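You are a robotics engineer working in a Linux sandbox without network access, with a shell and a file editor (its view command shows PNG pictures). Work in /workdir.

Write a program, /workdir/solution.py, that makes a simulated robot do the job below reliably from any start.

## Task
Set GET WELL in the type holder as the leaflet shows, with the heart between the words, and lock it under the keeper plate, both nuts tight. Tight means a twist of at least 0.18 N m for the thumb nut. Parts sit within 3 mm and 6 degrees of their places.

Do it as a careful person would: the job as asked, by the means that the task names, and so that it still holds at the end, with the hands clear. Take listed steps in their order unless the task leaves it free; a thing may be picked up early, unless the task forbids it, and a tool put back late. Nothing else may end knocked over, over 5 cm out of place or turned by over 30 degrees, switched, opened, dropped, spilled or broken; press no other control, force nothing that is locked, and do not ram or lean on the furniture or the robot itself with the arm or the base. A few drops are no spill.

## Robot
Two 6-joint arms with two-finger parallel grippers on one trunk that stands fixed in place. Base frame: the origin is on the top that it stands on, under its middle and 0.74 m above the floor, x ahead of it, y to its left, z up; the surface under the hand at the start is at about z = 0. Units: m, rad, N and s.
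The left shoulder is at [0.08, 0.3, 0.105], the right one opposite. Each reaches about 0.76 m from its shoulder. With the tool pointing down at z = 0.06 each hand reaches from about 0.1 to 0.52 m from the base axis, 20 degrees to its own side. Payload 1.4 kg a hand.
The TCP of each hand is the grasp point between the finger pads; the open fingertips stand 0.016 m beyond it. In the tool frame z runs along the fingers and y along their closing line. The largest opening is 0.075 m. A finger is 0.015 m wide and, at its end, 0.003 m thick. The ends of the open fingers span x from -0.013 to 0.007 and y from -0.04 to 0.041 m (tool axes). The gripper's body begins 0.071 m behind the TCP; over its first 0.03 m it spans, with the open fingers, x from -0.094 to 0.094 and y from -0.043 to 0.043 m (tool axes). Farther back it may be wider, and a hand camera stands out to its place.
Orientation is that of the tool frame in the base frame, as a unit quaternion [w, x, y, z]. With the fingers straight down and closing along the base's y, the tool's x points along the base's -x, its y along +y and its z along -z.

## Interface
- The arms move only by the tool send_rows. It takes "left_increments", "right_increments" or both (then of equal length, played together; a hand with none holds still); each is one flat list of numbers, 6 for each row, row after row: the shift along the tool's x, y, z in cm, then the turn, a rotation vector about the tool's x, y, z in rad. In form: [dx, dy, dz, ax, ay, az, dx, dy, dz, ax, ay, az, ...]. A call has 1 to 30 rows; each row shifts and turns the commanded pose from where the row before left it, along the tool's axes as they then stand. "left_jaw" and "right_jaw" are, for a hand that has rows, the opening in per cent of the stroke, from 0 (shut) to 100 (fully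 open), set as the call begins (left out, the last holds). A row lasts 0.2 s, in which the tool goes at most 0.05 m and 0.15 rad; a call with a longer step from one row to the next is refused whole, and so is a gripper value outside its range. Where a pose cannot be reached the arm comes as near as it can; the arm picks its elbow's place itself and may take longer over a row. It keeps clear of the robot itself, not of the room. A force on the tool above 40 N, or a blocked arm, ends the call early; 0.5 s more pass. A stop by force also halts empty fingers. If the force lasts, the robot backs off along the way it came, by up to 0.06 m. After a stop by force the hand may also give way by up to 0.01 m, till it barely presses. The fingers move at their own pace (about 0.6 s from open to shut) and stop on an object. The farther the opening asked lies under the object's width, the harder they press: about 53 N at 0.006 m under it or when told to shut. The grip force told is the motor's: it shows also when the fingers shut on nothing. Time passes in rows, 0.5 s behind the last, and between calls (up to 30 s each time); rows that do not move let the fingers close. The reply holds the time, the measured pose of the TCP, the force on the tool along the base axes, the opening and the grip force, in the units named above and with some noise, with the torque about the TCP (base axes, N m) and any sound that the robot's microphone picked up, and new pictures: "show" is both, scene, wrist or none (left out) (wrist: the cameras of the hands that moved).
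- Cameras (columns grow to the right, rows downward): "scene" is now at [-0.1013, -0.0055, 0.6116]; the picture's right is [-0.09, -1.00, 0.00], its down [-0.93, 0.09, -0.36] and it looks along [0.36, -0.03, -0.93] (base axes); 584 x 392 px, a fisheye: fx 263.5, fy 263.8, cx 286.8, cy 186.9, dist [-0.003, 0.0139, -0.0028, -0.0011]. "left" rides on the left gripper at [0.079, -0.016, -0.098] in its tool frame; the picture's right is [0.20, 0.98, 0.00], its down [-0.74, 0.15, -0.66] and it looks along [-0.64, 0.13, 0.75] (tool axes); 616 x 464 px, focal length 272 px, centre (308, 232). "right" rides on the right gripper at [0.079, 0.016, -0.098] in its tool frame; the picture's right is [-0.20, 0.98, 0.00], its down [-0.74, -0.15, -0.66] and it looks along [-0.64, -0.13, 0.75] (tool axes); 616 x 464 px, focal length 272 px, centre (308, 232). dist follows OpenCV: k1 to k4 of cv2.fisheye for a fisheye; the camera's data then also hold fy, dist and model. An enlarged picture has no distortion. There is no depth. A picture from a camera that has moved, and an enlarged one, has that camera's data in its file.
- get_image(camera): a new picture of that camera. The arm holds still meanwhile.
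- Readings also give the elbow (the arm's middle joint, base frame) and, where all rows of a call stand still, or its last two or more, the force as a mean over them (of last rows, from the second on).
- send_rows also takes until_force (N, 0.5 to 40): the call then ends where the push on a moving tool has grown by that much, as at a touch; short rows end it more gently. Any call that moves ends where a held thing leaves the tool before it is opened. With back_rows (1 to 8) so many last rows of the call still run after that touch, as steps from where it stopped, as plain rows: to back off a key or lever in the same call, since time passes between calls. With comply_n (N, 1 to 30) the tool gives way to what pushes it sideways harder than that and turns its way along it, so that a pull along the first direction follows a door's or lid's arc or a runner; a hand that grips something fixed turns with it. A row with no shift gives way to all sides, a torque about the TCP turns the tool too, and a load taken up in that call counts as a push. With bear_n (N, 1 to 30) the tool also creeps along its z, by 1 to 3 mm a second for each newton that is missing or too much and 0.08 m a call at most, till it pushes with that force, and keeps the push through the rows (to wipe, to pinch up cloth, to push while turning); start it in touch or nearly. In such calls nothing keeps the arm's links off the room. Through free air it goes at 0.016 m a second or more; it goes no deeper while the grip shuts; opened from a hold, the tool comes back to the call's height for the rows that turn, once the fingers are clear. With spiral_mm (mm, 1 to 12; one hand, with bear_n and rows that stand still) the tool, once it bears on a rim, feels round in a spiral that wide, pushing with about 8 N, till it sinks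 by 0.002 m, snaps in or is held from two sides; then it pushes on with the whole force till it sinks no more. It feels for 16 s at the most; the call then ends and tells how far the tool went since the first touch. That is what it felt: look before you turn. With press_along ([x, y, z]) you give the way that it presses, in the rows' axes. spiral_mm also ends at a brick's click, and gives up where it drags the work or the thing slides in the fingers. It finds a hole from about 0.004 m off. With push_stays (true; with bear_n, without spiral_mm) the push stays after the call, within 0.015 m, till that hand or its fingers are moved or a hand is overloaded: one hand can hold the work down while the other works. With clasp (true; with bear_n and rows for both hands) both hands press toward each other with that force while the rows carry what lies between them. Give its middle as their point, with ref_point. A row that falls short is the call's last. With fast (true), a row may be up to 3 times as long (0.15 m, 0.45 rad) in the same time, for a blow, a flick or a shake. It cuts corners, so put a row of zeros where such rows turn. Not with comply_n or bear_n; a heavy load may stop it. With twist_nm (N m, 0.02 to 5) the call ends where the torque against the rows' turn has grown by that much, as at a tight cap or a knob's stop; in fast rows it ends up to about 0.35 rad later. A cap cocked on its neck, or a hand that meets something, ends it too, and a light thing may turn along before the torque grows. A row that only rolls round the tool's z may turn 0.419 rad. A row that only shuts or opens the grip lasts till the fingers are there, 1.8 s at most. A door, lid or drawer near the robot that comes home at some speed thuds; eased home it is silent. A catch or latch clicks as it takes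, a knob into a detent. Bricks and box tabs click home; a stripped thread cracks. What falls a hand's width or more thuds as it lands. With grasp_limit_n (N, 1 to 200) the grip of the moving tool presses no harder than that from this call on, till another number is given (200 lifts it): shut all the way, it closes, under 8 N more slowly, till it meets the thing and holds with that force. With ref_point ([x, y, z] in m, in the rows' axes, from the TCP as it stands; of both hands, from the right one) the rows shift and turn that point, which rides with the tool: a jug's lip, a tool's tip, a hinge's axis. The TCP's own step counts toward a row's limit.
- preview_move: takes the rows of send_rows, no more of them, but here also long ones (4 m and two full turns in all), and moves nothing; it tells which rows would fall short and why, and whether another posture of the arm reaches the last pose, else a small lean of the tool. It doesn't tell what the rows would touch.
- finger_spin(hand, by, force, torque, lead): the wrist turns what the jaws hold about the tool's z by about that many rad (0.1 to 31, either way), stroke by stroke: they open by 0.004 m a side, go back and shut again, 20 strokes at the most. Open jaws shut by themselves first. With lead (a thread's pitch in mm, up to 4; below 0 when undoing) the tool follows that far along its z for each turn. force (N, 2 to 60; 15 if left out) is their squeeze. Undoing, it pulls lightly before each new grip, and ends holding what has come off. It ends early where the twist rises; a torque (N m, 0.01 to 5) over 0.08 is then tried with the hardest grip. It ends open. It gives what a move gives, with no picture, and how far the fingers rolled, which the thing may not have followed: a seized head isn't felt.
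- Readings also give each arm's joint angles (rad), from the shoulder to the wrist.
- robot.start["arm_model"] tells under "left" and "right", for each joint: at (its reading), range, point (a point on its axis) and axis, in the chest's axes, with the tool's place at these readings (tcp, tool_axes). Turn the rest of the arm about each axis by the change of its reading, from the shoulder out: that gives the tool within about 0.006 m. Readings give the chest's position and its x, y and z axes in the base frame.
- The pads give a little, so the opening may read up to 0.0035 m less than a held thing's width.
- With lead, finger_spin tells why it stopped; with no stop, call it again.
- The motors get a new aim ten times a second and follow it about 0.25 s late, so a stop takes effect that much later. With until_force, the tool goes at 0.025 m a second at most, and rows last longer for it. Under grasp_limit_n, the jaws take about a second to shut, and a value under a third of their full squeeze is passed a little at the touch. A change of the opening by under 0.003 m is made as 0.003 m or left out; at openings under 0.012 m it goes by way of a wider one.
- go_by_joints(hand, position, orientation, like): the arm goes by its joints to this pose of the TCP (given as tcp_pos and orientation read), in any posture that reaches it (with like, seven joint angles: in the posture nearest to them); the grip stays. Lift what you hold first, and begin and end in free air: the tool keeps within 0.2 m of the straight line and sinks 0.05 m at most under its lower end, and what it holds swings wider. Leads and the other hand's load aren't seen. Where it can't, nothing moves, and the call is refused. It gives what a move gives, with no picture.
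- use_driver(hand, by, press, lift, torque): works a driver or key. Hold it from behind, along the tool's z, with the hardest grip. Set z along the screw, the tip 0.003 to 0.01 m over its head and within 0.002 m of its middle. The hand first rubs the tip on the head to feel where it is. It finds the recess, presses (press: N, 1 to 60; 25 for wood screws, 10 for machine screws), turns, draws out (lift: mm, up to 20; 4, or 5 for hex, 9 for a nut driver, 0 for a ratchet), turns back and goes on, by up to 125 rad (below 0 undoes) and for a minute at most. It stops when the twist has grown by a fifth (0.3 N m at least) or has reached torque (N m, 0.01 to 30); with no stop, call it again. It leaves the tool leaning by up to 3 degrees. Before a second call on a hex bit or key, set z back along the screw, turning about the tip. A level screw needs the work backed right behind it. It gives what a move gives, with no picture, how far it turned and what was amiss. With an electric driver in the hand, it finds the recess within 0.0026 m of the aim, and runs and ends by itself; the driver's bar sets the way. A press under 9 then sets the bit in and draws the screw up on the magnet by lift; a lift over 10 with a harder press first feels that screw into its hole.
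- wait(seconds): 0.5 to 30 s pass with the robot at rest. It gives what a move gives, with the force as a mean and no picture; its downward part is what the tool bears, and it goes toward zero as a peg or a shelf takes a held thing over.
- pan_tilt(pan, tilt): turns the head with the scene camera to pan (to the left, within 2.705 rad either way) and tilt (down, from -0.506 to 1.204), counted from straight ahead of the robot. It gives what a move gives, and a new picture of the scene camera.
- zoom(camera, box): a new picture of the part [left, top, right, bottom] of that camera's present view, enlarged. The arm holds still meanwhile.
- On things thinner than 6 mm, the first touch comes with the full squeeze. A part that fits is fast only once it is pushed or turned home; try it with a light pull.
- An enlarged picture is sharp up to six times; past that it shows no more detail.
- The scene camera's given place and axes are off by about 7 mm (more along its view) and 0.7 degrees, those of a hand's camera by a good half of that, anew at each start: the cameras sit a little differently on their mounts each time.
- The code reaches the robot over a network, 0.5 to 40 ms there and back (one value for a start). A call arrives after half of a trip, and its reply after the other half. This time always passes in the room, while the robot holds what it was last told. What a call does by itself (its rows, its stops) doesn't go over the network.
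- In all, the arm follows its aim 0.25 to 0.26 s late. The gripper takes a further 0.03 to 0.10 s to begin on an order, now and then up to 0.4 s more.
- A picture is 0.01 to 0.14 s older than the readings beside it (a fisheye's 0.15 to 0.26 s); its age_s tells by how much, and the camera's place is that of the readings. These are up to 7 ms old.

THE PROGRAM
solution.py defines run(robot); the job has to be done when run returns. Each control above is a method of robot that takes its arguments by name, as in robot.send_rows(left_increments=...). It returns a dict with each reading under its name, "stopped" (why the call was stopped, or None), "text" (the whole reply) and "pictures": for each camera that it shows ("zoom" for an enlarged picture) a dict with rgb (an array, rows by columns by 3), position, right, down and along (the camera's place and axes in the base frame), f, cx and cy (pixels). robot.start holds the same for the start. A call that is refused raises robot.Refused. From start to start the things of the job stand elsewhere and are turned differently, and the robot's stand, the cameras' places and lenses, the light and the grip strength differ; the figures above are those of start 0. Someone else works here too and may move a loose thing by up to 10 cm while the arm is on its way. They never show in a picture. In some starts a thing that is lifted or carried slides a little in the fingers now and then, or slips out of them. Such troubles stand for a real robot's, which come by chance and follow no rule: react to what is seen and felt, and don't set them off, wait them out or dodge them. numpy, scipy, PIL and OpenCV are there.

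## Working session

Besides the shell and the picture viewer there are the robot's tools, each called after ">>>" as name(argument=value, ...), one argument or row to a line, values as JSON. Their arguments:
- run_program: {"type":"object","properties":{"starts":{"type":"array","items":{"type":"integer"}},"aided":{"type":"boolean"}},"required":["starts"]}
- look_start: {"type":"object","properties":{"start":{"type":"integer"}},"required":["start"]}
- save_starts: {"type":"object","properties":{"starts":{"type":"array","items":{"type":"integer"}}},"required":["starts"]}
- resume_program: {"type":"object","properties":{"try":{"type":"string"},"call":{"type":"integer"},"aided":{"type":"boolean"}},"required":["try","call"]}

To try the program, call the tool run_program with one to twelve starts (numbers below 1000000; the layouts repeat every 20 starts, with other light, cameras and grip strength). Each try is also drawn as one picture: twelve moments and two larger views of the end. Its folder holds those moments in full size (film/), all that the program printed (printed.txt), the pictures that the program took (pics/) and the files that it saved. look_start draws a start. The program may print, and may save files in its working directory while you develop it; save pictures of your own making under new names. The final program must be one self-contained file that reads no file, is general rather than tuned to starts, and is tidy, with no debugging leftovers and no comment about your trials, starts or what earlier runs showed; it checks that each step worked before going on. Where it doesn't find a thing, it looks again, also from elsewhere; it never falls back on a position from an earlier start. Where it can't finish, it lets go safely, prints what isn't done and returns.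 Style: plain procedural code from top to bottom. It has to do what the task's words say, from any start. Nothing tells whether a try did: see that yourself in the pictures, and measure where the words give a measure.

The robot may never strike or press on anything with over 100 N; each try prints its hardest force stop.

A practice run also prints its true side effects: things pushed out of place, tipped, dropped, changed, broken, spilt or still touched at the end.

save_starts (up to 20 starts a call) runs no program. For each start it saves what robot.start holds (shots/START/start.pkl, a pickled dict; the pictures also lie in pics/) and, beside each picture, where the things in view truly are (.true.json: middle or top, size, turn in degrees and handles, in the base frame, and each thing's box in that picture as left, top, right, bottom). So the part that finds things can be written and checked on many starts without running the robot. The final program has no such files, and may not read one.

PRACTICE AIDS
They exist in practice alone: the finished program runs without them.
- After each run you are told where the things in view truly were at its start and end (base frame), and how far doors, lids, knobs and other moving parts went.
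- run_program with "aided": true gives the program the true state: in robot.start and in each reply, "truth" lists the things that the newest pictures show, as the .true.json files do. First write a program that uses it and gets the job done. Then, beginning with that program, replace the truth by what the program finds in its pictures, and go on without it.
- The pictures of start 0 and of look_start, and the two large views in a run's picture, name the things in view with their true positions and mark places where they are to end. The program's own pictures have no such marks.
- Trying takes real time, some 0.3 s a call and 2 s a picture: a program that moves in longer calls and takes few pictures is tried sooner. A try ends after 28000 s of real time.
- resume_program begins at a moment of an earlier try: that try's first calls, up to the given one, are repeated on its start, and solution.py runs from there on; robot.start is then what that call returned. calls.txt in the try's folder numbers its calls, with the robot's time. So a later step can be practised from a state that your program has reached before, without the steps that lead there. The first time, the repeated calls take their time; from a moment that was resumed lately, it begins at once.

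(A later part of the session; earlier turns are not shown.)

```bash
cd /workdir; cat runs/039_start205/printed.txt | tail -40; echo ------; cat runs/039_start202/printed.txt | tail -40; cat dev/x12.py
```

```text
------








































# stress: after the survey, drop a block onto / push over a spare, then run only the spare's step
def experiment(robot):
    holder=make_thing("holder",np.eye(4))
    w={"robot":robot,"arms":{n:make_arm(robot,n) for n in("left","right")},"holder":holder,"things":[holder],"fallen":None,"homes":{},"exposed":set()}
    get_ready(w);say('homes',{s:ps(p) for s,p in w['homes'].items()})
    rng=np.random.default_rng(int(abs(robot.start['left_tcp_pos'][0])*1e4))
    for sign,home in w['homes'].items():
        spare=[t for t in w['things'] if t['sign']==sign][0];study(w,spare);arm=w['arms'][spare['seen_by']]
        try:
            arm,grip,play=choose_grip(w,spare,None);travel(arm,hover_over(spare['pose']@grip['tool']),gap=STROKE);find_again(w,arm,spare,look(arm))
            old=dict(spare);pick_up(w,arm,spare,grip,play)
            t=tool_now(arm);move_to(arm,shift([*rng.uniform(-25,25,2),20])@t@turn([0,rng.choice([-.6,.6]),rng.uniform(-.8,.8)]),5.)
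        except Exception as e: print('setup',e)
        set_gap(arm,50);arm['load']=None;spare.update(old);back_off(arm)
    w['exposed']=set(w['homes']);globals()['steps']=lambda:[]
    try: work(w);print('DONE')
    except LookupError as e: print('FAILED',e)
    say('end',_tl(w));leave(w)
watch('put_back',lambda r,n,w,s,seat:say('put_back',s,n,w['exposed']))
```

```bash
cd /workdir; cat src/h_task.py
```

```text
# ---------------------------------------------------------------- picking up and laying down

PINCH_FRAME = turn(X * np.pi / 2)
LEAST_SCORES = {"block": 0.45, "nut": 0.35, "plate": 0.45}
RIMS = {"block": POCKET_DEPTH, "plate": STUD_TOP - PLATE_SEAT, "nut": STUD_TOP - NUT_SEAT - NUT_TRAVEL}
LIGHT_GRIP, FULL_GRIP = 28, 200
MOST_MISSES = 3


def nearest_turn(pose, turns, other):
    """The pose after that one of some turns which leaves it most like another."""
    return min((pose @ way for way in turns), key=lambda turned: length(difference(turned, other)[3:]))


def find_again(world, arm, thing, view):
    """Finds a thing exactly, and what lies about it; says whether it is near where it was taken to be."""
    glance_at_holder(world, arm, view)
    kind, middle, hand, known = thing["kind"], middle_of(thing), hand_solids(arm), landmarks(world, thing)
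    if kind == "plate":
        found = [fit_plate(view, thing["pose"], hand + solids_of(known))]
    else:
        close = look_closely(arm, middle, 32 if thing["seen_by"] == arm["name"] else 56)
        unmoved = fit_thing(close, kind, thing["pose"], [3, 3, 2, 0.03, 0.03, 0.05], 2.5, hand + solids_of(known))
        found = one_each(things_in(close, hand, known, middle) + [{**unmoved, "merit": unmoved["merit"] - 0.05}])
    found = [other for other in found if other["kind"] == kind and is_clear(other) and length(middle_of(other) - middle) < 45]
    if not found:
        return False
    best = min(found, key=lambda other: length(middle_of(other) - middle) + 15 * (other["sign"] != thing["sign"]))
    best["pose"] = nearest_turn(best["pose"], ALIKE["plate" if kind == "block" and not best["sign"] else kind], thing["pose"])
    if not best["sign"] and length(difference(best["pose"], thing["pose"])[3:]) < 0.25:
        best.update(sign=thing["sign"], match=thing["match"])
    thing.update(best, seen_by=arm["name"])
    for other in besides(loose(world, kind), thing):
        if length(middle_of(other) - middle_of(thing)) < 14:
            forget(world, other)
    look_about(world, arm, view, middle_of(thing), 90)
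    return True


def view_of(arm, thing):
    """A picture from the hand's camera that shows the whole of a thing, as large as may be."""
    return look(arm) if thing["kind"] == "plate" else look_closely(arm, middle_of(thing), 30)


def fit_load(arm, view, others=()):
    """Finds how the load sits between the fingers, where it may have slid and turned; says whether it is seen."""
    load, frame = arm["load"], tool_now(arm) @ PINCH_FRAME
    view = {**view, "pose": inverse(frame) @ view["pose"]}
    others = [apply(inverse(frame), corners) for corners in [*hand_solids(arm), *others]]
    shape, pose = SHAPES[load["kind"]], inverse(PINCH_FRAME) @ load["held"]
    spread = [2, 2, 0.5, 0.015, 0.015 if load["kind"] != "nut" else 1e-3, 0.05]
    fit = fit_edges(view, shape, pose, spread, 1.5, others)
    if fit[1] < 0.8 * load["score"]:
        angles = np.arange(-6, 7) * (1.5 if load["kind"] == "plate" else 5) * DEGREE
        spread = [8, 8, 0.5, 0.015, 0.015, 0.3]
        fit = best_fit([fit, search_edges(view, shape, pose, spread, lattice(1.0, 9, 9, 0), angles, others, 8)])
    load["seen_held"] = fit[1] > LEAST_SCORES[load["kind"]]
    if load["seen_held"]:
        load.update(held=PINCH_FRAME @ fit[0], pose=frame @ fit[0], score=fit[1])
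    return load["seen_held"]


def holds(arm):
    return arm["load"] is not None and gap_now(arm) > 5


def carry(arm):
    """Checks that the load is still in the hand, and notes where it is."""
    if not holds(arm):
        raise RuntimeError(f"the {arm['load']['kind']} has left the fingers")
    arm["load"]["pose"] = tool_now(arm) @ arm["load"]["held"]


def shut_on(arm, width, force):
    """Shuts the fingers on a thing of a width; opens them again if they find something else."""
    opening = gap_now(arm)
    if abs(set_gap(arm, 0, grasp_limit_n=force) - width + 1.5) > 4:
        set_gap(arm, opening)
        raise RuntimeError("the fingers have missed their hold")


def find_under_hand(world, arm, thing):
    """Finds a thing anew when the fingers are about it; gives how far it is from where it was taken to be."""
    kind, before, view = thing["kind"], thing["pose"], view_of(arm, thing)
    spread = [3, 3, 1.5, 0.015, 0.015, 1e-3 if kind == "nut" else 0.04]
    others = hand_solids(arm) + solids_of(landmarks(world, thing))
    fits = [fit_edges(view, SHAPES[kind], before, spread, 2.5, others)]
    if fits[0][1] < 0.7:
        fits.append(search_edges(view, SHAPES[kind], before, spread, lattice(2, 10, 10, 2), others=others))
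    pose, score = best_fit(fits)
    if score < LEAST_SCORES[kind]:
        raise RuntimeError(f"the {kind} is no longer under the hand")
    thing["pose"] = pose
    return length((pose - before)[:3, 3])


def pick_up(world, arm, thing, grip, play):
    """Takes hold of a thing from the hover above it, and lifts it. Till that has worked, the grip counts as failed."""
    arm["failed"].append(thing["pose"] @ grip["tool"])
    move_to(arm, hover_over(thing["pose"] @ grip["tool"]) @ shift(Z * 15), 2.0, gap=grip["width"] + 2 * play)
    for _ in range(3):
        move_to(arm, thing["pose"] @ grip["tool"] @ shift(-Z * 14), 1.5)
        if find_under_hand(world, arm, thing) < play / 2:
            break
    move_to(arm, thing["pose"] @ grip["tool"], 1.0)
    find_under_hand(world, arm, thing)
    if farthest(tool_now(arm), thing["pose"] @ grip["tool"], Z[None] * FINGERTIP) > 1.5:
        move_to(arm, thing["pose"] @ grip["tool"], 1.0)
    off = inverse(grip["tool"]) @ inverse(thing["pose"]) @ tool_now(arm)
    held = inverse(grip["tool"] @ shift(off[:3, 3] * [1, 0, 1]) @ turn(turn_of(off) * Y))
    shut_on(arm, grip["width"], FULL_GRIP)
    arm["failed"].pop()
    arm["load"] = thing
    thing.update(held=held, width=grip["width"], grip=grip, score=1.0, seen_held=False, taken=True, misses=0, looks=0, rounds=0)
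    follow(arm, line(tool_now(arm), shift(Z * 35) @ tool_now(arm) @ shift(-Z * 5)))
    carry(arm)
    fit_load(arm, view_of(arm, thing))


def let_go(arm):
    """Opens the fingers just clear of the load and draws the hand back."""
    load = arm["load"]
    carry(arm)
    set_gap(arm, load["width"] + 2 * PLAY - 4)
    arm["load"] = None
    follow(arm, line(tool_now(arm), hover_over(tool_now(arm))))


def is_bare(arm, spot):
    """Looks whether there is nothing but the mat about a spot, as far as the hand and its load let it be seen."""
    view = look(arm)
    covered = outline_mask(view, hand_solids(arm) + solids_of([arm["load"]]))
    if arm["load"]["kind"] == "plate":
        covered |= plate_mask(view)
    covered = cv2.dilate(covered.astype(np.uint8), square(15))
    pixels = project(view, lattice(4, 24, 24, 0) + spot)
    return (sample((~mat_mask(view) & (covered == 0)).astype(np.float32), pixels[None]) * in_picture(view, pixels)).mean() < 0.08


def lay_down(world, arm, seat):
    """Lays the load on a free spot of the mat. Till that has worked, the spot counts as taken."""
    load = arm["load"]
    pose, spots = choose_spot(world, arm, seat), world["spots"]
    spot = np.r_[apply(pose, MIDDLES[load["kind"]])[:2], MAT_TOP]
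    world["spots"] = [other for other in spots if length(other - spot) > 45]
    travel(arm, shift(Z * HOVER) @ pose @ inverse(load["held"]))
    carry(arm)
    if not is_bare(arm, spot):
        raise RuntimeError("something lies on the spot that seemed free")
    _, laid, _ = laying(load["kind"], load["held"])
    fit_load(arm, view_of(arm, load))
    _, relaid, resting = laying(load["kind"], load["held"])
    tool = pose @ inverse(laid) @ relaid @ inverse(load["held"])
    if joint_room(arm, tool) < 0 or farthest(shift(Z * HOVER) @ tool, tool_now(arm), HAND_BODY) > 40:
        world["spots"] = spots
        raise RuntimeError(f"the {load['kind']} has turned in the fingers")
    move_to(arm, shift(Z * 5) @ tool, 2.0)
    press_to(arm, shift(-Z * 1.5) @ tool)
    let_go(arm)
    load.update(pose=pose @ inverse(laid) @ resting, seen_by=None, merit=2.0)
    world["spots"] = spots


# ---------------------------------------------------------------- seating a thing in the holder

def well_held(load):
    """Whether the load is seen to sit in the fingers nearly as one of the grips for seating has it."""
    if not load["seen_held"] or not any(load["grip"] is grip for grip in SETTING_GRIPS[load["kind"]]):
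        return False
    off = inverse(load["grip"]["tool"]) @ inverse(load["held"]) @ shift(Z * FINGERTIP)
    slid, turned = off[:3, 3] - Z * FINGERTIP, abs(turn_of(off)[1])
    most = {"block": (4.5, 3.5, 0.2), "plate": (12, 2.5, 0.2), "nut": (2.0, 3.0, 0.06)}[load["kind"]]
    return abs(slid[0]) < most[0] and abs(slid[2]) < most[1] and turned < most[2]


def telling_points(kind):
    """The points of a thing that have to meet their places."""
    return {"block": box(8, 13, 0, 0)[::2], "plate": np.outer(STUD_XS, X), "nut": drum(3, 0, 10, 4)}[kind]


def sight(world, arm, seat, reach):
    """Finds the holder and the load in one picture; gives the way of the load's telling points to their places."""
    load = arm["load"]
    carry(arm)
    view = look(arm)
    carry(arm)
    seen = fit_holder(world, arm, view, reach)
    if seen and load["kind"] != "plate":
        view = look_closely(arm, (apply(world["holder"]["pose"] @ seat, Z * RIMS[load["kind"]]) + middle_of(load)) / 2, 42)
        seen = fit_holder(world, arm, view, 1.0)
    if not seen:
        world["holder"]["seen_by"] = None
        raise RuntimeError("the type holder is not where it was")
    if not fit_load(arm, view, holder_solids(world)):
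        raise RuntimeError(f"the {load['kind']} is not to be seen between the fingers")
    points = telling_points(load["kind"])
    return apply(world["holder"]["pose"] @ seat, points) - apply(load["pose"], points)


def line_up(world, arm, seat):
    """Brings the load over its seat, clear of all that stands beside it."""
    load = arm["load"]
    for first in (True, False):
        tool = shift(Z * (RIMS[load["kind"]] + 25)) @ world["holder"]["pose"] @ seat @ inverse(load["held"])
        if farthest(tool_now(arm), tool, HAND_POINTS) > 40:
            travel(arm, tool)
        else:
            move_to(arm, tool, 2.0)
        if length(sight(world, arm, seat, 8 if first else 2.5)[:, :2]).max() < 4:
            break


def press_home(world, arm, seat):
    """Lowers the load to its rim, each time aiming off by what it missed before, till it goes in; then presses it down."""
    load, place, errors = arm["load"], world["holder"]["pose"] @ seat, arm["errors"]
    rim_height = RIMS[load["kind"]]
    for count in range(14):
        if not well_held(load):
            raise RuntimeError(f"the {load['kind']} has slid in the fingers")
        held, aim = load["held"], rim_height + (-5 if count else 3)
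        come_down(arm, shift(Z * aim) @ place @ inverse(held), rim_height + 7 - aim)
        height = -sight(world, arm, seat, 2.5)[:, 2].min()
        miss = difference(shift(Z * aim) @ world["holder"]["pose"] @ seat, tool_now(arm) @ held)
        arm["errors"] = errors
        if height < rim_height - 2.3:
            break
        if height > aim + 11:
            load["misses"] = MOST_MISSES
            raise RuntimeError(f"something lies in the way of the {load['kind']}")
        place = nudged(place, miss * ([0.6, 0.6, 0, 0, 0, 0.6] if count else 0.9))
    else:
        raise RuntimeError(f"the {load['kind']} does not find its place")
    press_to(arm, shift(-Z * 3) @ place @ inverse(load["held"]))
    if height > 3.5 and -sight(world, arm, seat, 2.5)[:, 2].min() > 3.5:
        raise RuntimeError(f"the {load['kind']} does not go home")


def sits_right(world, arm, thing, seat):
    """Looks whether a thing that has been let go sits in its seat, and a block the right way round."""
    kind, view = thing["kind"], look(arm)
    fit_holder(world, arm, view, 2.5)
    if kind != "plate":
        view = look_closely(arm, apply(world["holder"]["pose"] @ seat, MIDDLES[kind]), 42)
        fit_holder(world, arm, view, 1.0)
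    place = world["holder"]["pose"] @ seat
    spread = [0.4, 0.4, 3, 0.05, 0.05, 1e-3 if kind == "nut" else 0.02]
    pose, score = fit_edges(view, SHAPES[kind], place, spread, 1.5, hand_solids(arm) + holder_solids(world, thing))
    sign, match, turned = read_sign(view, pose) if kind == "block" else (None, 0.0, pose)
    thing["pose"] = turned if match > 0.85 else pose
    misread = match > 0.85 and sign != thing["sign"]
    return score > LEAST_SCORES[kind] and not misread and farthest(thing["pose"], place, telling_points(kind)) < 3


def settle(world, arm, thing, seat):
    """Counts a thing as seated if it is seen to sit right; says whether it does."""
    if sits_right(world, arm, thing, seat):
        thing.update(seat=seat.copy(), pose=world["holder"]["pose"] @ seat)
    return thing["seat"] is not None


def set_in(world, arm, seat):
    """Seats the load in the holder and lets go of it; a nut gets its first turn on the thread."""
    load = arm["load"]
    load["misses"] += 1
    line_up(world, arm, seat)
    press_home(world, arm, seat)
    try:
        if load["kind"] == "nut":
            turn_nut(world, arm, seat, inverse(load["held"]))
    finally:
        let_go(arm)
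    if not settle(world, arm, load, seat):
        raise RuntimeError(f"the {load['kind']} does not sit right")


def check_block(world, block):
    """Looks once more at a block of the finished row."""
    seat = block["seat"]
    _, arm, grip = setting_grips(world, "block", seat)[0]
    make_way(world, arm)
    travel(arm, hover_over(world["holder"]["pose"] @ seat @ grip["tool"]), gap=STROKE)
    if not sits_right(world, arm, block, seat):
        block["seat"] = None


# ---------------------------------------------------------------- tightening a nut

ON_NUT = SETTING_GRIPS["nut"][0]["tool"]
SNUG_TWIST, FULL_TWIST = 0.16, 0.37  # N m as read, with the wrist's friction


def twist_now(arm):
    return arm["reading"][arm["name"] + "_ft_torque"][2]


def rolls_to(arm, end, step):
    start = polar(arm, tool_now(arm))[5]
    return np.linspace(start, end, int(abs(end - start) / step) + 2)[1:]


def turn_nut(world, arm, seat, on_nut):
    """Turns a nut clockwise as far as the wrist goes, bearing on it lightly; says whether it has become stiff."""
    try:
        follow(arm, stroke(world, arm, seat @ shift(-Z * 1.5), on_nut, rolls_to(arm, -SWEEP, 0.115)),
               learn=False, twist_nm=SNUG_TWIST)
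    except RuntimeError as stop:
        if "torque" not in str(stop):
            raise
        return True
    return twist_now(arm) > SNUG_TWIST


def draw_tight(world, arm, seat):
    """Turns a snug nut on in small steps; says whether its twist has reached the full measure."""
    twists = [0.0]
    for tool in stroke(world, arm, seat, ON_NUT, rolls_to(arm, -SWEEP, 0.04)[:25]):
        follow(arm, [tool], learn=False)
        twists.append(twist_now(arm))
        if np.mean(twists[-2:]) > FULL_TWIST:
            return True
    return False


def tighten(world, nut):
    """Runs a nut down its stud with a light grip that slips when it is snug, then draws it tight with a firm one."""
    seat, snug = nut["seat"], nut["rounds"] > 0
    _, arm, grip = setting_grips(world, "nut", seat)[0]
    wide = grip["width"] + 2 * PLAY
    make_way(world, arm)
    travel(arm, hover_over(*stroke(world, arm, seat, ON_NUT, [SWEEP])), gap=wide)
    for _ in range(24):
        if not sits_right(world, arm, nut, seat):
            nut["seat"], world["holder"]["seen_by"] = None if seat[2, 3] > NUT_SEAT + 3.5 else seat, None
            raise RuntimeError("the nut is not to be seen on its stud")
        seat[2, 3] = apply(inverse(world["holder"]["pose"]), nut["pose"][:3, 3])[2]
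        snug = snug and seat[2, 3] < NUT_SEAT + 1.5
        start = stroke(world, arm, seat, ON_NUT, [SWEEP])[0]
        if tool_now(arm)[2, 3] > start[2, 3] + 20:
            move_to(arm, shift(Z * 14) @ start, 2.0)
        move_to(arm, start, 1.8)
        shut_on(arm, grip["width"], FULL_GRIP if snug else LIGHT_GRIP)
        tight = snug and draw_tight(world, arm, seat)
        snug = snug or turn_nut(world, arm, seat, ON_NUT)
        set_gap(arm, wide)
        if tight:
            return back_off(arm)
        if not arm["in_step"]:
            get_in_step(arm)
        follow(arm, stroke(world, arm, seat @ shift(Z * 1.5), ON_NUT, rolls_to(arm, SWEEP, 0.115)), learn=False)
    raise LookupError("the nut does not get tight")


# ---------------------------------------------------------------- fetching the wanted thing

def is_wanted(world, thing, sign):
    """Whether a thing is to be picked up: for its sign, to stand it up and read that, or to clear the holder."""
    to_be_read = thing["sign"] is None and thing["taken"] and tilt_of(thing["pose"]) > 0.5
    return thing["sign"] == sign or to_be_read or is_on_holder(world, thing)


def candidates(world, kind, sign, seat):
    """The loose things that are, or may turn out to be, the wanted one; first what lies on the holder, then the likeliest."""
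    place, ranks = (world["holder"]["pose"] @ seat)[:3, 3], []
    for thing in loose(world, kind):
        unread = (thing["match"] < 0.85 and not thing["seen_by"]) or (thing["sign"] is None and tilt_of(thing["pose"]) < 0.5)
        if is_wanted(world, thing, sign) and thing["looks"] < 8:
            rank = 1000 * is_doubtful(thing) - 1000 * thing["taken"] - 3000 * is_on_holder(world, thing)
            ranks.append((rank + length(middle_of(thing) - place), thing))
        elif unread and thing["looks"] < 3:
            ranks.append((5000 + thing["match"], thing))
    return [thing for _, thing in cheapest_first(ranks)]


def search(world):
    """Searches the table, step by step and ever more widely. In the end any block whose sign doesn't show may be stood up."""
    yield survey(world)
    for point, sides in [(point, 1) for point in BEHIND_ARM] + [(middle_of(world["holder"]), 3)] + [(point, 1) for point in OVER_TABLE]:
        yield look_round(world, np.array(point, float), sides)
    for thing in loose(world, "block"):
        thing.update(taken=thing["taken"] or thing["sign"] is None, looks=0)
    yield


def study(world, thing):
    """Looks at a thing and its neighbours from well above; forgets it if it isn't there."""
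    middle, seen = middle_of(thing), False
    arm = nearest_arm(world, middle)
    for other in loose(world, "block") + loose(world, "nut"):
        if other is not thing and length(middle_of(other) - middle) < 45 and thing["seen_by"]:
            other.update(seen_by=None, merit=0.0)
    for view in lookouts(world, arm, middle):
        for plate in besides(loose(world, "plate"), thing):
            if plate["seen_by"] != arm["name"] and clearance(middle[None], [plate]) < 30:
                find_again(world, arm, plate, view)
        seen = find_again(world, arm, thing, view) or seen
        if seen and (thing["kind"] != "block" or thing["sign"]):
            break
    if not seen:
        forget(world, thing)


def fetch(world, kind, sign, seat):
    """Finds the wanted thing and picks it up, unless it is found to sit in its seat."""
    searches = search(world)
    for _ in range(30):
        while not candidates(world, kind, sign, seat):
            if next(searches, "over") == "over":
                raise LookupError(f"the {kind} is not to be found within reach")
        thing = candidates(world, kind, sign, seat)[0]
        thing["looks"] += 1
        known = is_wanted(world, thing, sign) and not is_doubtful(thing)
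        way = choose_grip(world, thing, seat if thing["sign"] == sign else None) if known else None
        if way is None:
            study(world, thing)
            continue
        arm, grip, play = way
        hover, planned_for = hover_over(thing["pose"] @ grip["tool"]), thing["sign"]
        if farthest(tool_now(arm), hover, HAND_POINTS) < 25:
            move_to(arm, hover, 4.0, gap=STROKE)
        else:
            travel(arm, hover, gap=STROKE)
        view = look(arm)
        if not find_again(world, arm, thing, view):
            look_about(world, arm, view)
            study(world, thing)
            continue
        place = nearest_turn(world["holder"]["pose"] @ seat, ALIKE[kind], thing["pose"])
        if thing["sign"] == sign and farthest(thing["pose"], place, telling_points(kind)) < 5:
            if settle(world, arm, thing, inverse(world["holder"]["pose"]) @ place):
                return
        as_planned = thing["sign"] == planned_for and farthest(hover_over(thing["pose"] @ grip["tool"]), hover, HAND_POINTS) < 15
        if as_planned and is_wanted(world, thing, sign) and picking_effort(world, arm, thing, thing["pose"], grip, play) < np.inf:
            return pick_up(world, arm, thing, grip, play)
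    raise RuntimeError(f"no hand gets hold of the {kind}")


def bring(world, kind, sign, seat):
    """Takes a thing to its seat, or to a free spot from where it can be seated. A seat that won't take it is looked over."""
    if not any(arm["load"] for arm in world["arms"].values()):
        fetch(world, kind, sign, seat)
    for arm in [arm for arm in world["arms"].values() if arm["load"]]:
        load = arm["load"]
        make_way(world, arm)
        cost, turned = best_seating(world, arm, kind, seat, inverse(load["held"]))
        for_holder = load["sign"] == sign and sign not in world["homes"]
        if for_holder and cost < np.inf and well_held(load) and load["misses"] < MOST_MISSES:
            return set_in(world, arm, turned)
        lay_down(world, arm, seat)
        if load["misses"] >= MOST_MISSES:
            look_round(world, apply(world["holder"]["pose"], seat[:3, 3]), 3)


def put_back(world, sign, seat):
    """Looks whether a spare block still stands at its home, and brings it on toward there if it has been knocked."""
    if not any(arm["load"] for arm in world["arms"].values()):
        for spare in [block for block in loose(world, "block") if block["sign"] == sign][:1]:
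            spare["taken"] = True
            study(world, spare)
        offs = [difference(thing["pose"], world["homes"][sign]) for thing in world["things"] if thing["sign"] == sign]
        if any(length(off[:3]) < 35 and length(off[3:]) < 20 * DEGREE for off in offs):
            return world["exposed"].remove(sign)
    bring(world, "block", sign, seat)


# ---------------------------------------------------------------- the job

MISHAPS = (RuntimeError, ValueError, cv2.error)


def back_off(arm):
    """Draws the hand up into free air, and makes sure of its commanded pose, which a stop or a hard push may have shifted."""
    if not arm["in_step"]:
        arm["command"] = read_pose(arm["reading"], arm["name"])
    tool = tool_now(arm)
    if tool[2, 3] < 80:
        follow(arm, line(tool, shift(Z * 25) @ tool @ shift(-Z * 20)), learn=False)
    get_in_step(arm)


def free_hands(world):
    """After a mishap: notes a thing that has left the fingers, opens the empty hands a little and draws all back."""
    for arm in world["arms"].values():
        load = arm["load"]
        if load is not None and not holds(arm):
            world["fallen"], arm["load"] = {**load, "pose": tool_now(arm) @ load["held"]}, None
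            forget(world, load)
        if not arm["parked"]:
            if arm["load"] is None:
                set_gap(arm, gap_now(arm) + 10)
            back_off(arm)


def look_for_fallen(world):
    """Looks about the place over which a thing has left the fingers, till one like it turns up; notes the spares it may have hit."""
    fallen, before = world["fallen"], list(world["things"])
    point = np.r_[middle_of(fallen)[:2], 20]
    world["exposed"] |= {sign for sign, home in world["homes"].items() if length(home[:3, 3] - point) < 200}
    arm = nearest_arm(world, point)
    for view in lookouts(world, arm, point) if fallen["kind"] != "plate" else ():
        look_about(world, arm, view)
        new = [thing for thing in loose(world, fallen["kind"]) if thing["seen_by"] and not any(thing is old for old in before)
               and len({thing["sign"], fallen["sign"]} - {None}) < 2]
        if new:
            min(new, key=lambda thing: length(middle_of(thing) - point))["taken"] = True
            break
    world["fallen"] = None


def get_ready(world):
    """Calibrates the arms and finds the holder, as far as that is still to be done."""
    for arm in world["arms"].values():
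        if not arm["in_step"]:
            get_in_step(arm)
    for arm in world["arms"].values():
        if arm["grid"] is None:
            make_way(world, arm)
            calibrate(arm)
    if not world["holder"]["seen_by"]:
        survey(world)


def steps():
    """What the leaflet asks for, in its order: a name, the kind of thing, its sign, its seat and how often it is then gone over."""
    blocks = [(f"the {sign} in pocket {k + 1}", "block", sign, shift([x, 0, -POCKET_DEPTH]))
              for k, (sign, x) in enumerate(zip(ROW, POCKET_XS))]
    left, right = [(f"the {side} nut", "nut", None, shift([x, 0, NUT_SEAT + NUT_TRAVEL]))
                   for side, x in zip(("left", "right"), STUD_XS)]
    plate = ("the keeper plate", "plate", None, shift(Z * PLATE_SEAT))
    return [(*block, rounds) for rounds in (0, 1) for block in blocks] + [(*plate, 0), (*left, 1), (*right, 1), (*left, 2)]


def sitting(world, kind, seat):
    """The thing that has been set in a seat, or None."""
    return next((thing for thing in seated(world) if thing["kind"] == kind and abs(thing["seat"][0, 3] - seat[0, 3]) < 1), None)


def steps_left(world):
    """The leaflet's steps that are still to be done, then the spare blocks that are to be looked after."""
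    things = [(step, sitting(world, step[1], step[3])) for step in steps()]
    spares = [(f"the spare {sign} in its place", "block", sign, inverse(world["holder"]["pose"]) @ world["homes"][sign], 0)
              for sign in sorted(world["exposed"])]
    return [step for step, thing in things if thing is None or thing["rounds"] < step[4]] + spares


def do_step(world, kind, sign, seat):
    """Brings a thing on toward its seat; one that sits there is gone over: a block is checked, a nut tightened."""
    if sign in world["homes"]:
        return put_back(world, sign, seat)
    thing = sitting(world, kind, seat)
    if thing is None:
        return bring(world, kind, sign, seat)
    if kind == "nut":
        tighten(world, thing)
    else:
        check_block(world, thing)
    thing["rounds"] += 1


def work(world):
    """Does the steps in their order, and tries again after a mishap."""
    tries, trouble = {}, False
    while steps_left(world):
        name, kind, sign, seat, _ = steps_left(world)[0]
        tries[name] = tries.get(name, 0) + 1
        if tries[name] > 40:
            raise LookupError(f"{name} takes too many tries")
        try:
            if trouble:
                free_hands(world)
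            trouble = False
            get_ready(world)
            if world["fallen"]:
                look_for_fallen(world)
            do_step(world, kind, sign, seat)
        except (*MISHAPS, world["robot"].Refused) as mishap:
            trouble = True
            print(f"Trying {name} again, as {mishap}.")


def leave(world):
    """Lays down what a hand still holds, and parks both arms."""
    for _ in range(4):
        try:
            free_hands(world)
            for arm in [arm for arm in world["arms"].values() if arm["load"]]:
                lay_down(world, arm, None)
            return make_way(world)
        except (*MISHAPS, world["robot"].Refused) as mishap:
            print(f"Trying to clear the hands again, as {mishap}.")


def run(robot):
    holder = make_thing("holder", np.eye(4))
    world = {"robot": robot, "arms": {name: make_arm(robot, name) for name in ("left", "right")},
             "holder": holder, "things": [holder], "fallen": None, "homes": {}, "exposed": set()}
    try:
        work(world)
        print("GET WELL is set, with the heart between the words, and both nuts are tight.")
    except LookupError as trouble:
        undone = dict.fromkeys(name for name, kind, _, _, rounds in steps_left(world) if kind == "nut" or not rounds)
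        print(f"Not done: {', '.join(undone)}; {trouble}.")
    leave(world)
```

```bash
cd /workdir; for s in 205 202; do echo == $s; grep -v '^\s*$' runs/039_start$s/printed.txt | cut -c1-260 | tail -50; done
```

```text
== 205
[22] calibrated left [  0.    -1.84  -2.88 -88.47 -20.09  -2.09] [ 81.59 -19.63 -98.7 ] grid (-7.8 -5.4 0.0 yaw -0.4 tilt 0.0) 7
[39] calibrated right [  0.    -6.65  13.88  32.04 -47.1  -63.13] [ 77.27  21.09 -96.06] grid (14.6 20.4 0.0 yaw -0.6 tilt 0.0) 7
[54] holder (298.4 -233.0 22.7 yaw -90.6 tilt 0.4) 2
[54] survey holder 0.00/0.00 [ 298 -233   23]! | plate 0.00/0.00 [ 418 -232   18] | C 0.96/2.21 [ 312 -436   19] | L 0.92/2.06 [ 347 -583   14] | heart 0.96/2.23 [ 448 -545   18] | W 0.92/2.16 [ 408 -381   18] | nut 0.00/1.74 [ 388 -508   18] | E 0.96/2.18 [31
[54] shift [-16.13  -7.99  -0.  ]
[54] homes {'C': '(311.6 -436.0 6.0 yaw -83.8 tilt 0.0)', 'F': '(314.9 -28.8 6.0 yaw -89.3 tilt 0.0)'}
[58]   about C 0.95/2.14 [ 310 -432   18]!
[58]  found True block:C (309.9 -432.4 6.2 yaw -83.6 tilt 0.2) s 0.77 m 2.14 0.95
[58]  studied block:C 4
[59] grip block:C (309.9 -432.4 6.2 yaw -83.6 tilt 0.2) right w 16 relay lean 0 play 7.0 calls 1
[62]   about C 0.94/2.21 [ 310 -433   18]!
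[62]  found True block:C (309.8 -432.5 6.0 yaw -83.5 tilt 0.1) s 0.80 m 2.21 0.94
[71]  picked 9 gap 15.4 held off [-0.2 -0.  -0.1] [ 0.1 -0.1 -0.3] True b0.83 b0.82 b0.89
setup the right arm stopped: out of reach
Traceback (most recent call last):
  File "solution.py", line 2196, in run
    try: globals().get('experiment',_run)(Spy(robot))
         ~~~~~~~~~~~~~~~~~~~~~~~~~~~~~~~~^^^^^^^^^^^^
  File "solution.py", line 2258, in experiment
    set_gap(arm,50);arm['load']=None;spare.update(old);back_off(arm)
                                                       ~~~~~~~~^^^^^
  File "solution.py", line 2039, in back_off
    follow(arm, line(tool, shift(Z * 25) @ tool @ shift(-Z * 20)), learn=False)
    ~~~~~~^^^^^^^^^^^^^^^^^^^^^^^^^^^^^^^^^^^^^^^^^^^^^^^^^^^^^^^^^^^^^^^^^^^^^
  File "solution.py", line 929, in follow
    send(arm, aims, **options)
    ~~~~^^^^^^^^^^^^^^^^^^^^^^
  File "solution.py", line 904, in send
    raise RuntimeError(f"the {name} arm stopped: {trouble}")
RuntimeError: the right arm stopped: out of reach
calls 75 cpu 18
== 202
[18] calibrated left [  0.    -4.35   5.25   4.43 -15.86  -9.5 ] [ 74.57 -16.84 -92.51] grid (-7.7 -5.9 0.0 yaw -0.3 tilt 0.0) 7
[35] calibrated right [  0.    -4.46   7.05  -7.95  -3.91 -54.66] [ 75.32  16.83 -93.17] grid (22.2 22.4 0.0 yaw 0.0 tilt 0.0) 7
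[51] holder (313.4 -62.6 23.8 yaw -84.0 tilt 0.3) 3
[51] survey holder 0.00/0.00 [313 -63  24]! | plate 0.00/0.00 [421 -75  18] | heart 0.97/2.24 [ 310 -427   15] | L 0.96/2.21 [ 283 -367   14] | E 0.95/1.98 [ 168 -283   12] | E 0.97/2.22 [219 173  14] | G 0.94/2.07 [168 115  12] | T 0.97/2.19 [288 282  14] | n
[51] shift [ 4.5  11.81  0.  ]
[51] homes {'C': '(325.9 -274.2 6.0 yaw -82.5 tilt 0.0)', 'F': '(323.6 119.8 6.0 yaw -89.6 tilt 0.0)'}
[55]   about C 0.95/2.04 [ 322 -277   18]!
[55]  found True block:C (322.3 -277.3 6.5 yaw -83.0 tilt 0.2) s 0.67 m 2.04 0.95
[55]  studied block:C 4
[56] grip block:C (322.3 -277.3 6.5 yaw -83.0 tilt 0.2) right w 16 relay lean 0 play 7.0 calls 1
[59]   about C 0.94/2.17 [ 322 -277   18]!
[59]  found True block:C (322.2 -277.3 6.0 yaw -83.0 tilt 0.1) s 0.76 m 2.17 0.94
[73]  picked 14 gap 15.5 held off [-0.9  0.2  0.3] [ 0.8 -0.4  0. ] True b0.29 b0.61 b0.88
setup the right arm stopped: out of reach
Traceback (most recent call last):
  File "solution.py", line 2196, in run
    try: globals().get('experiment',_run)(Spy(robot))
         ~~~~~~~~~~~~~~~~~~~~~~~~~~~~~~~~^^^^^^^^^^^^
  File "solution.py", line 2258, in experiment
    set_gap(arm,50);arm['load']=None;spare.update(old);back_off(arm)
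                                                       ~~~~~~~~^^^^^
  File "solution.py", line 2039, in back_off
    follow(arm, line(tool, shift(Z * 25) @ tool @ shift(-Z * 20)), learn=False)
    ~~~~~~^^^^^^^^^^^^^^^^^^^^^^^^^^^^^^^^^^^^^^^^^^^^^^^^^^^^^^^^^^^^^^^^^^^^^
  File "solution.py", line 929, in follow
    send(arm, aims, **options)
    ~~~~^^^^^^^^^^^^^^^^^^^^^^
  File "solution.py", line 904, in send
    raise RuntimeError(f"the {name} arm stopped: {trouble}")
RuntimeError: the right arm stopped: out of reach
calls 77 cpu 29
```

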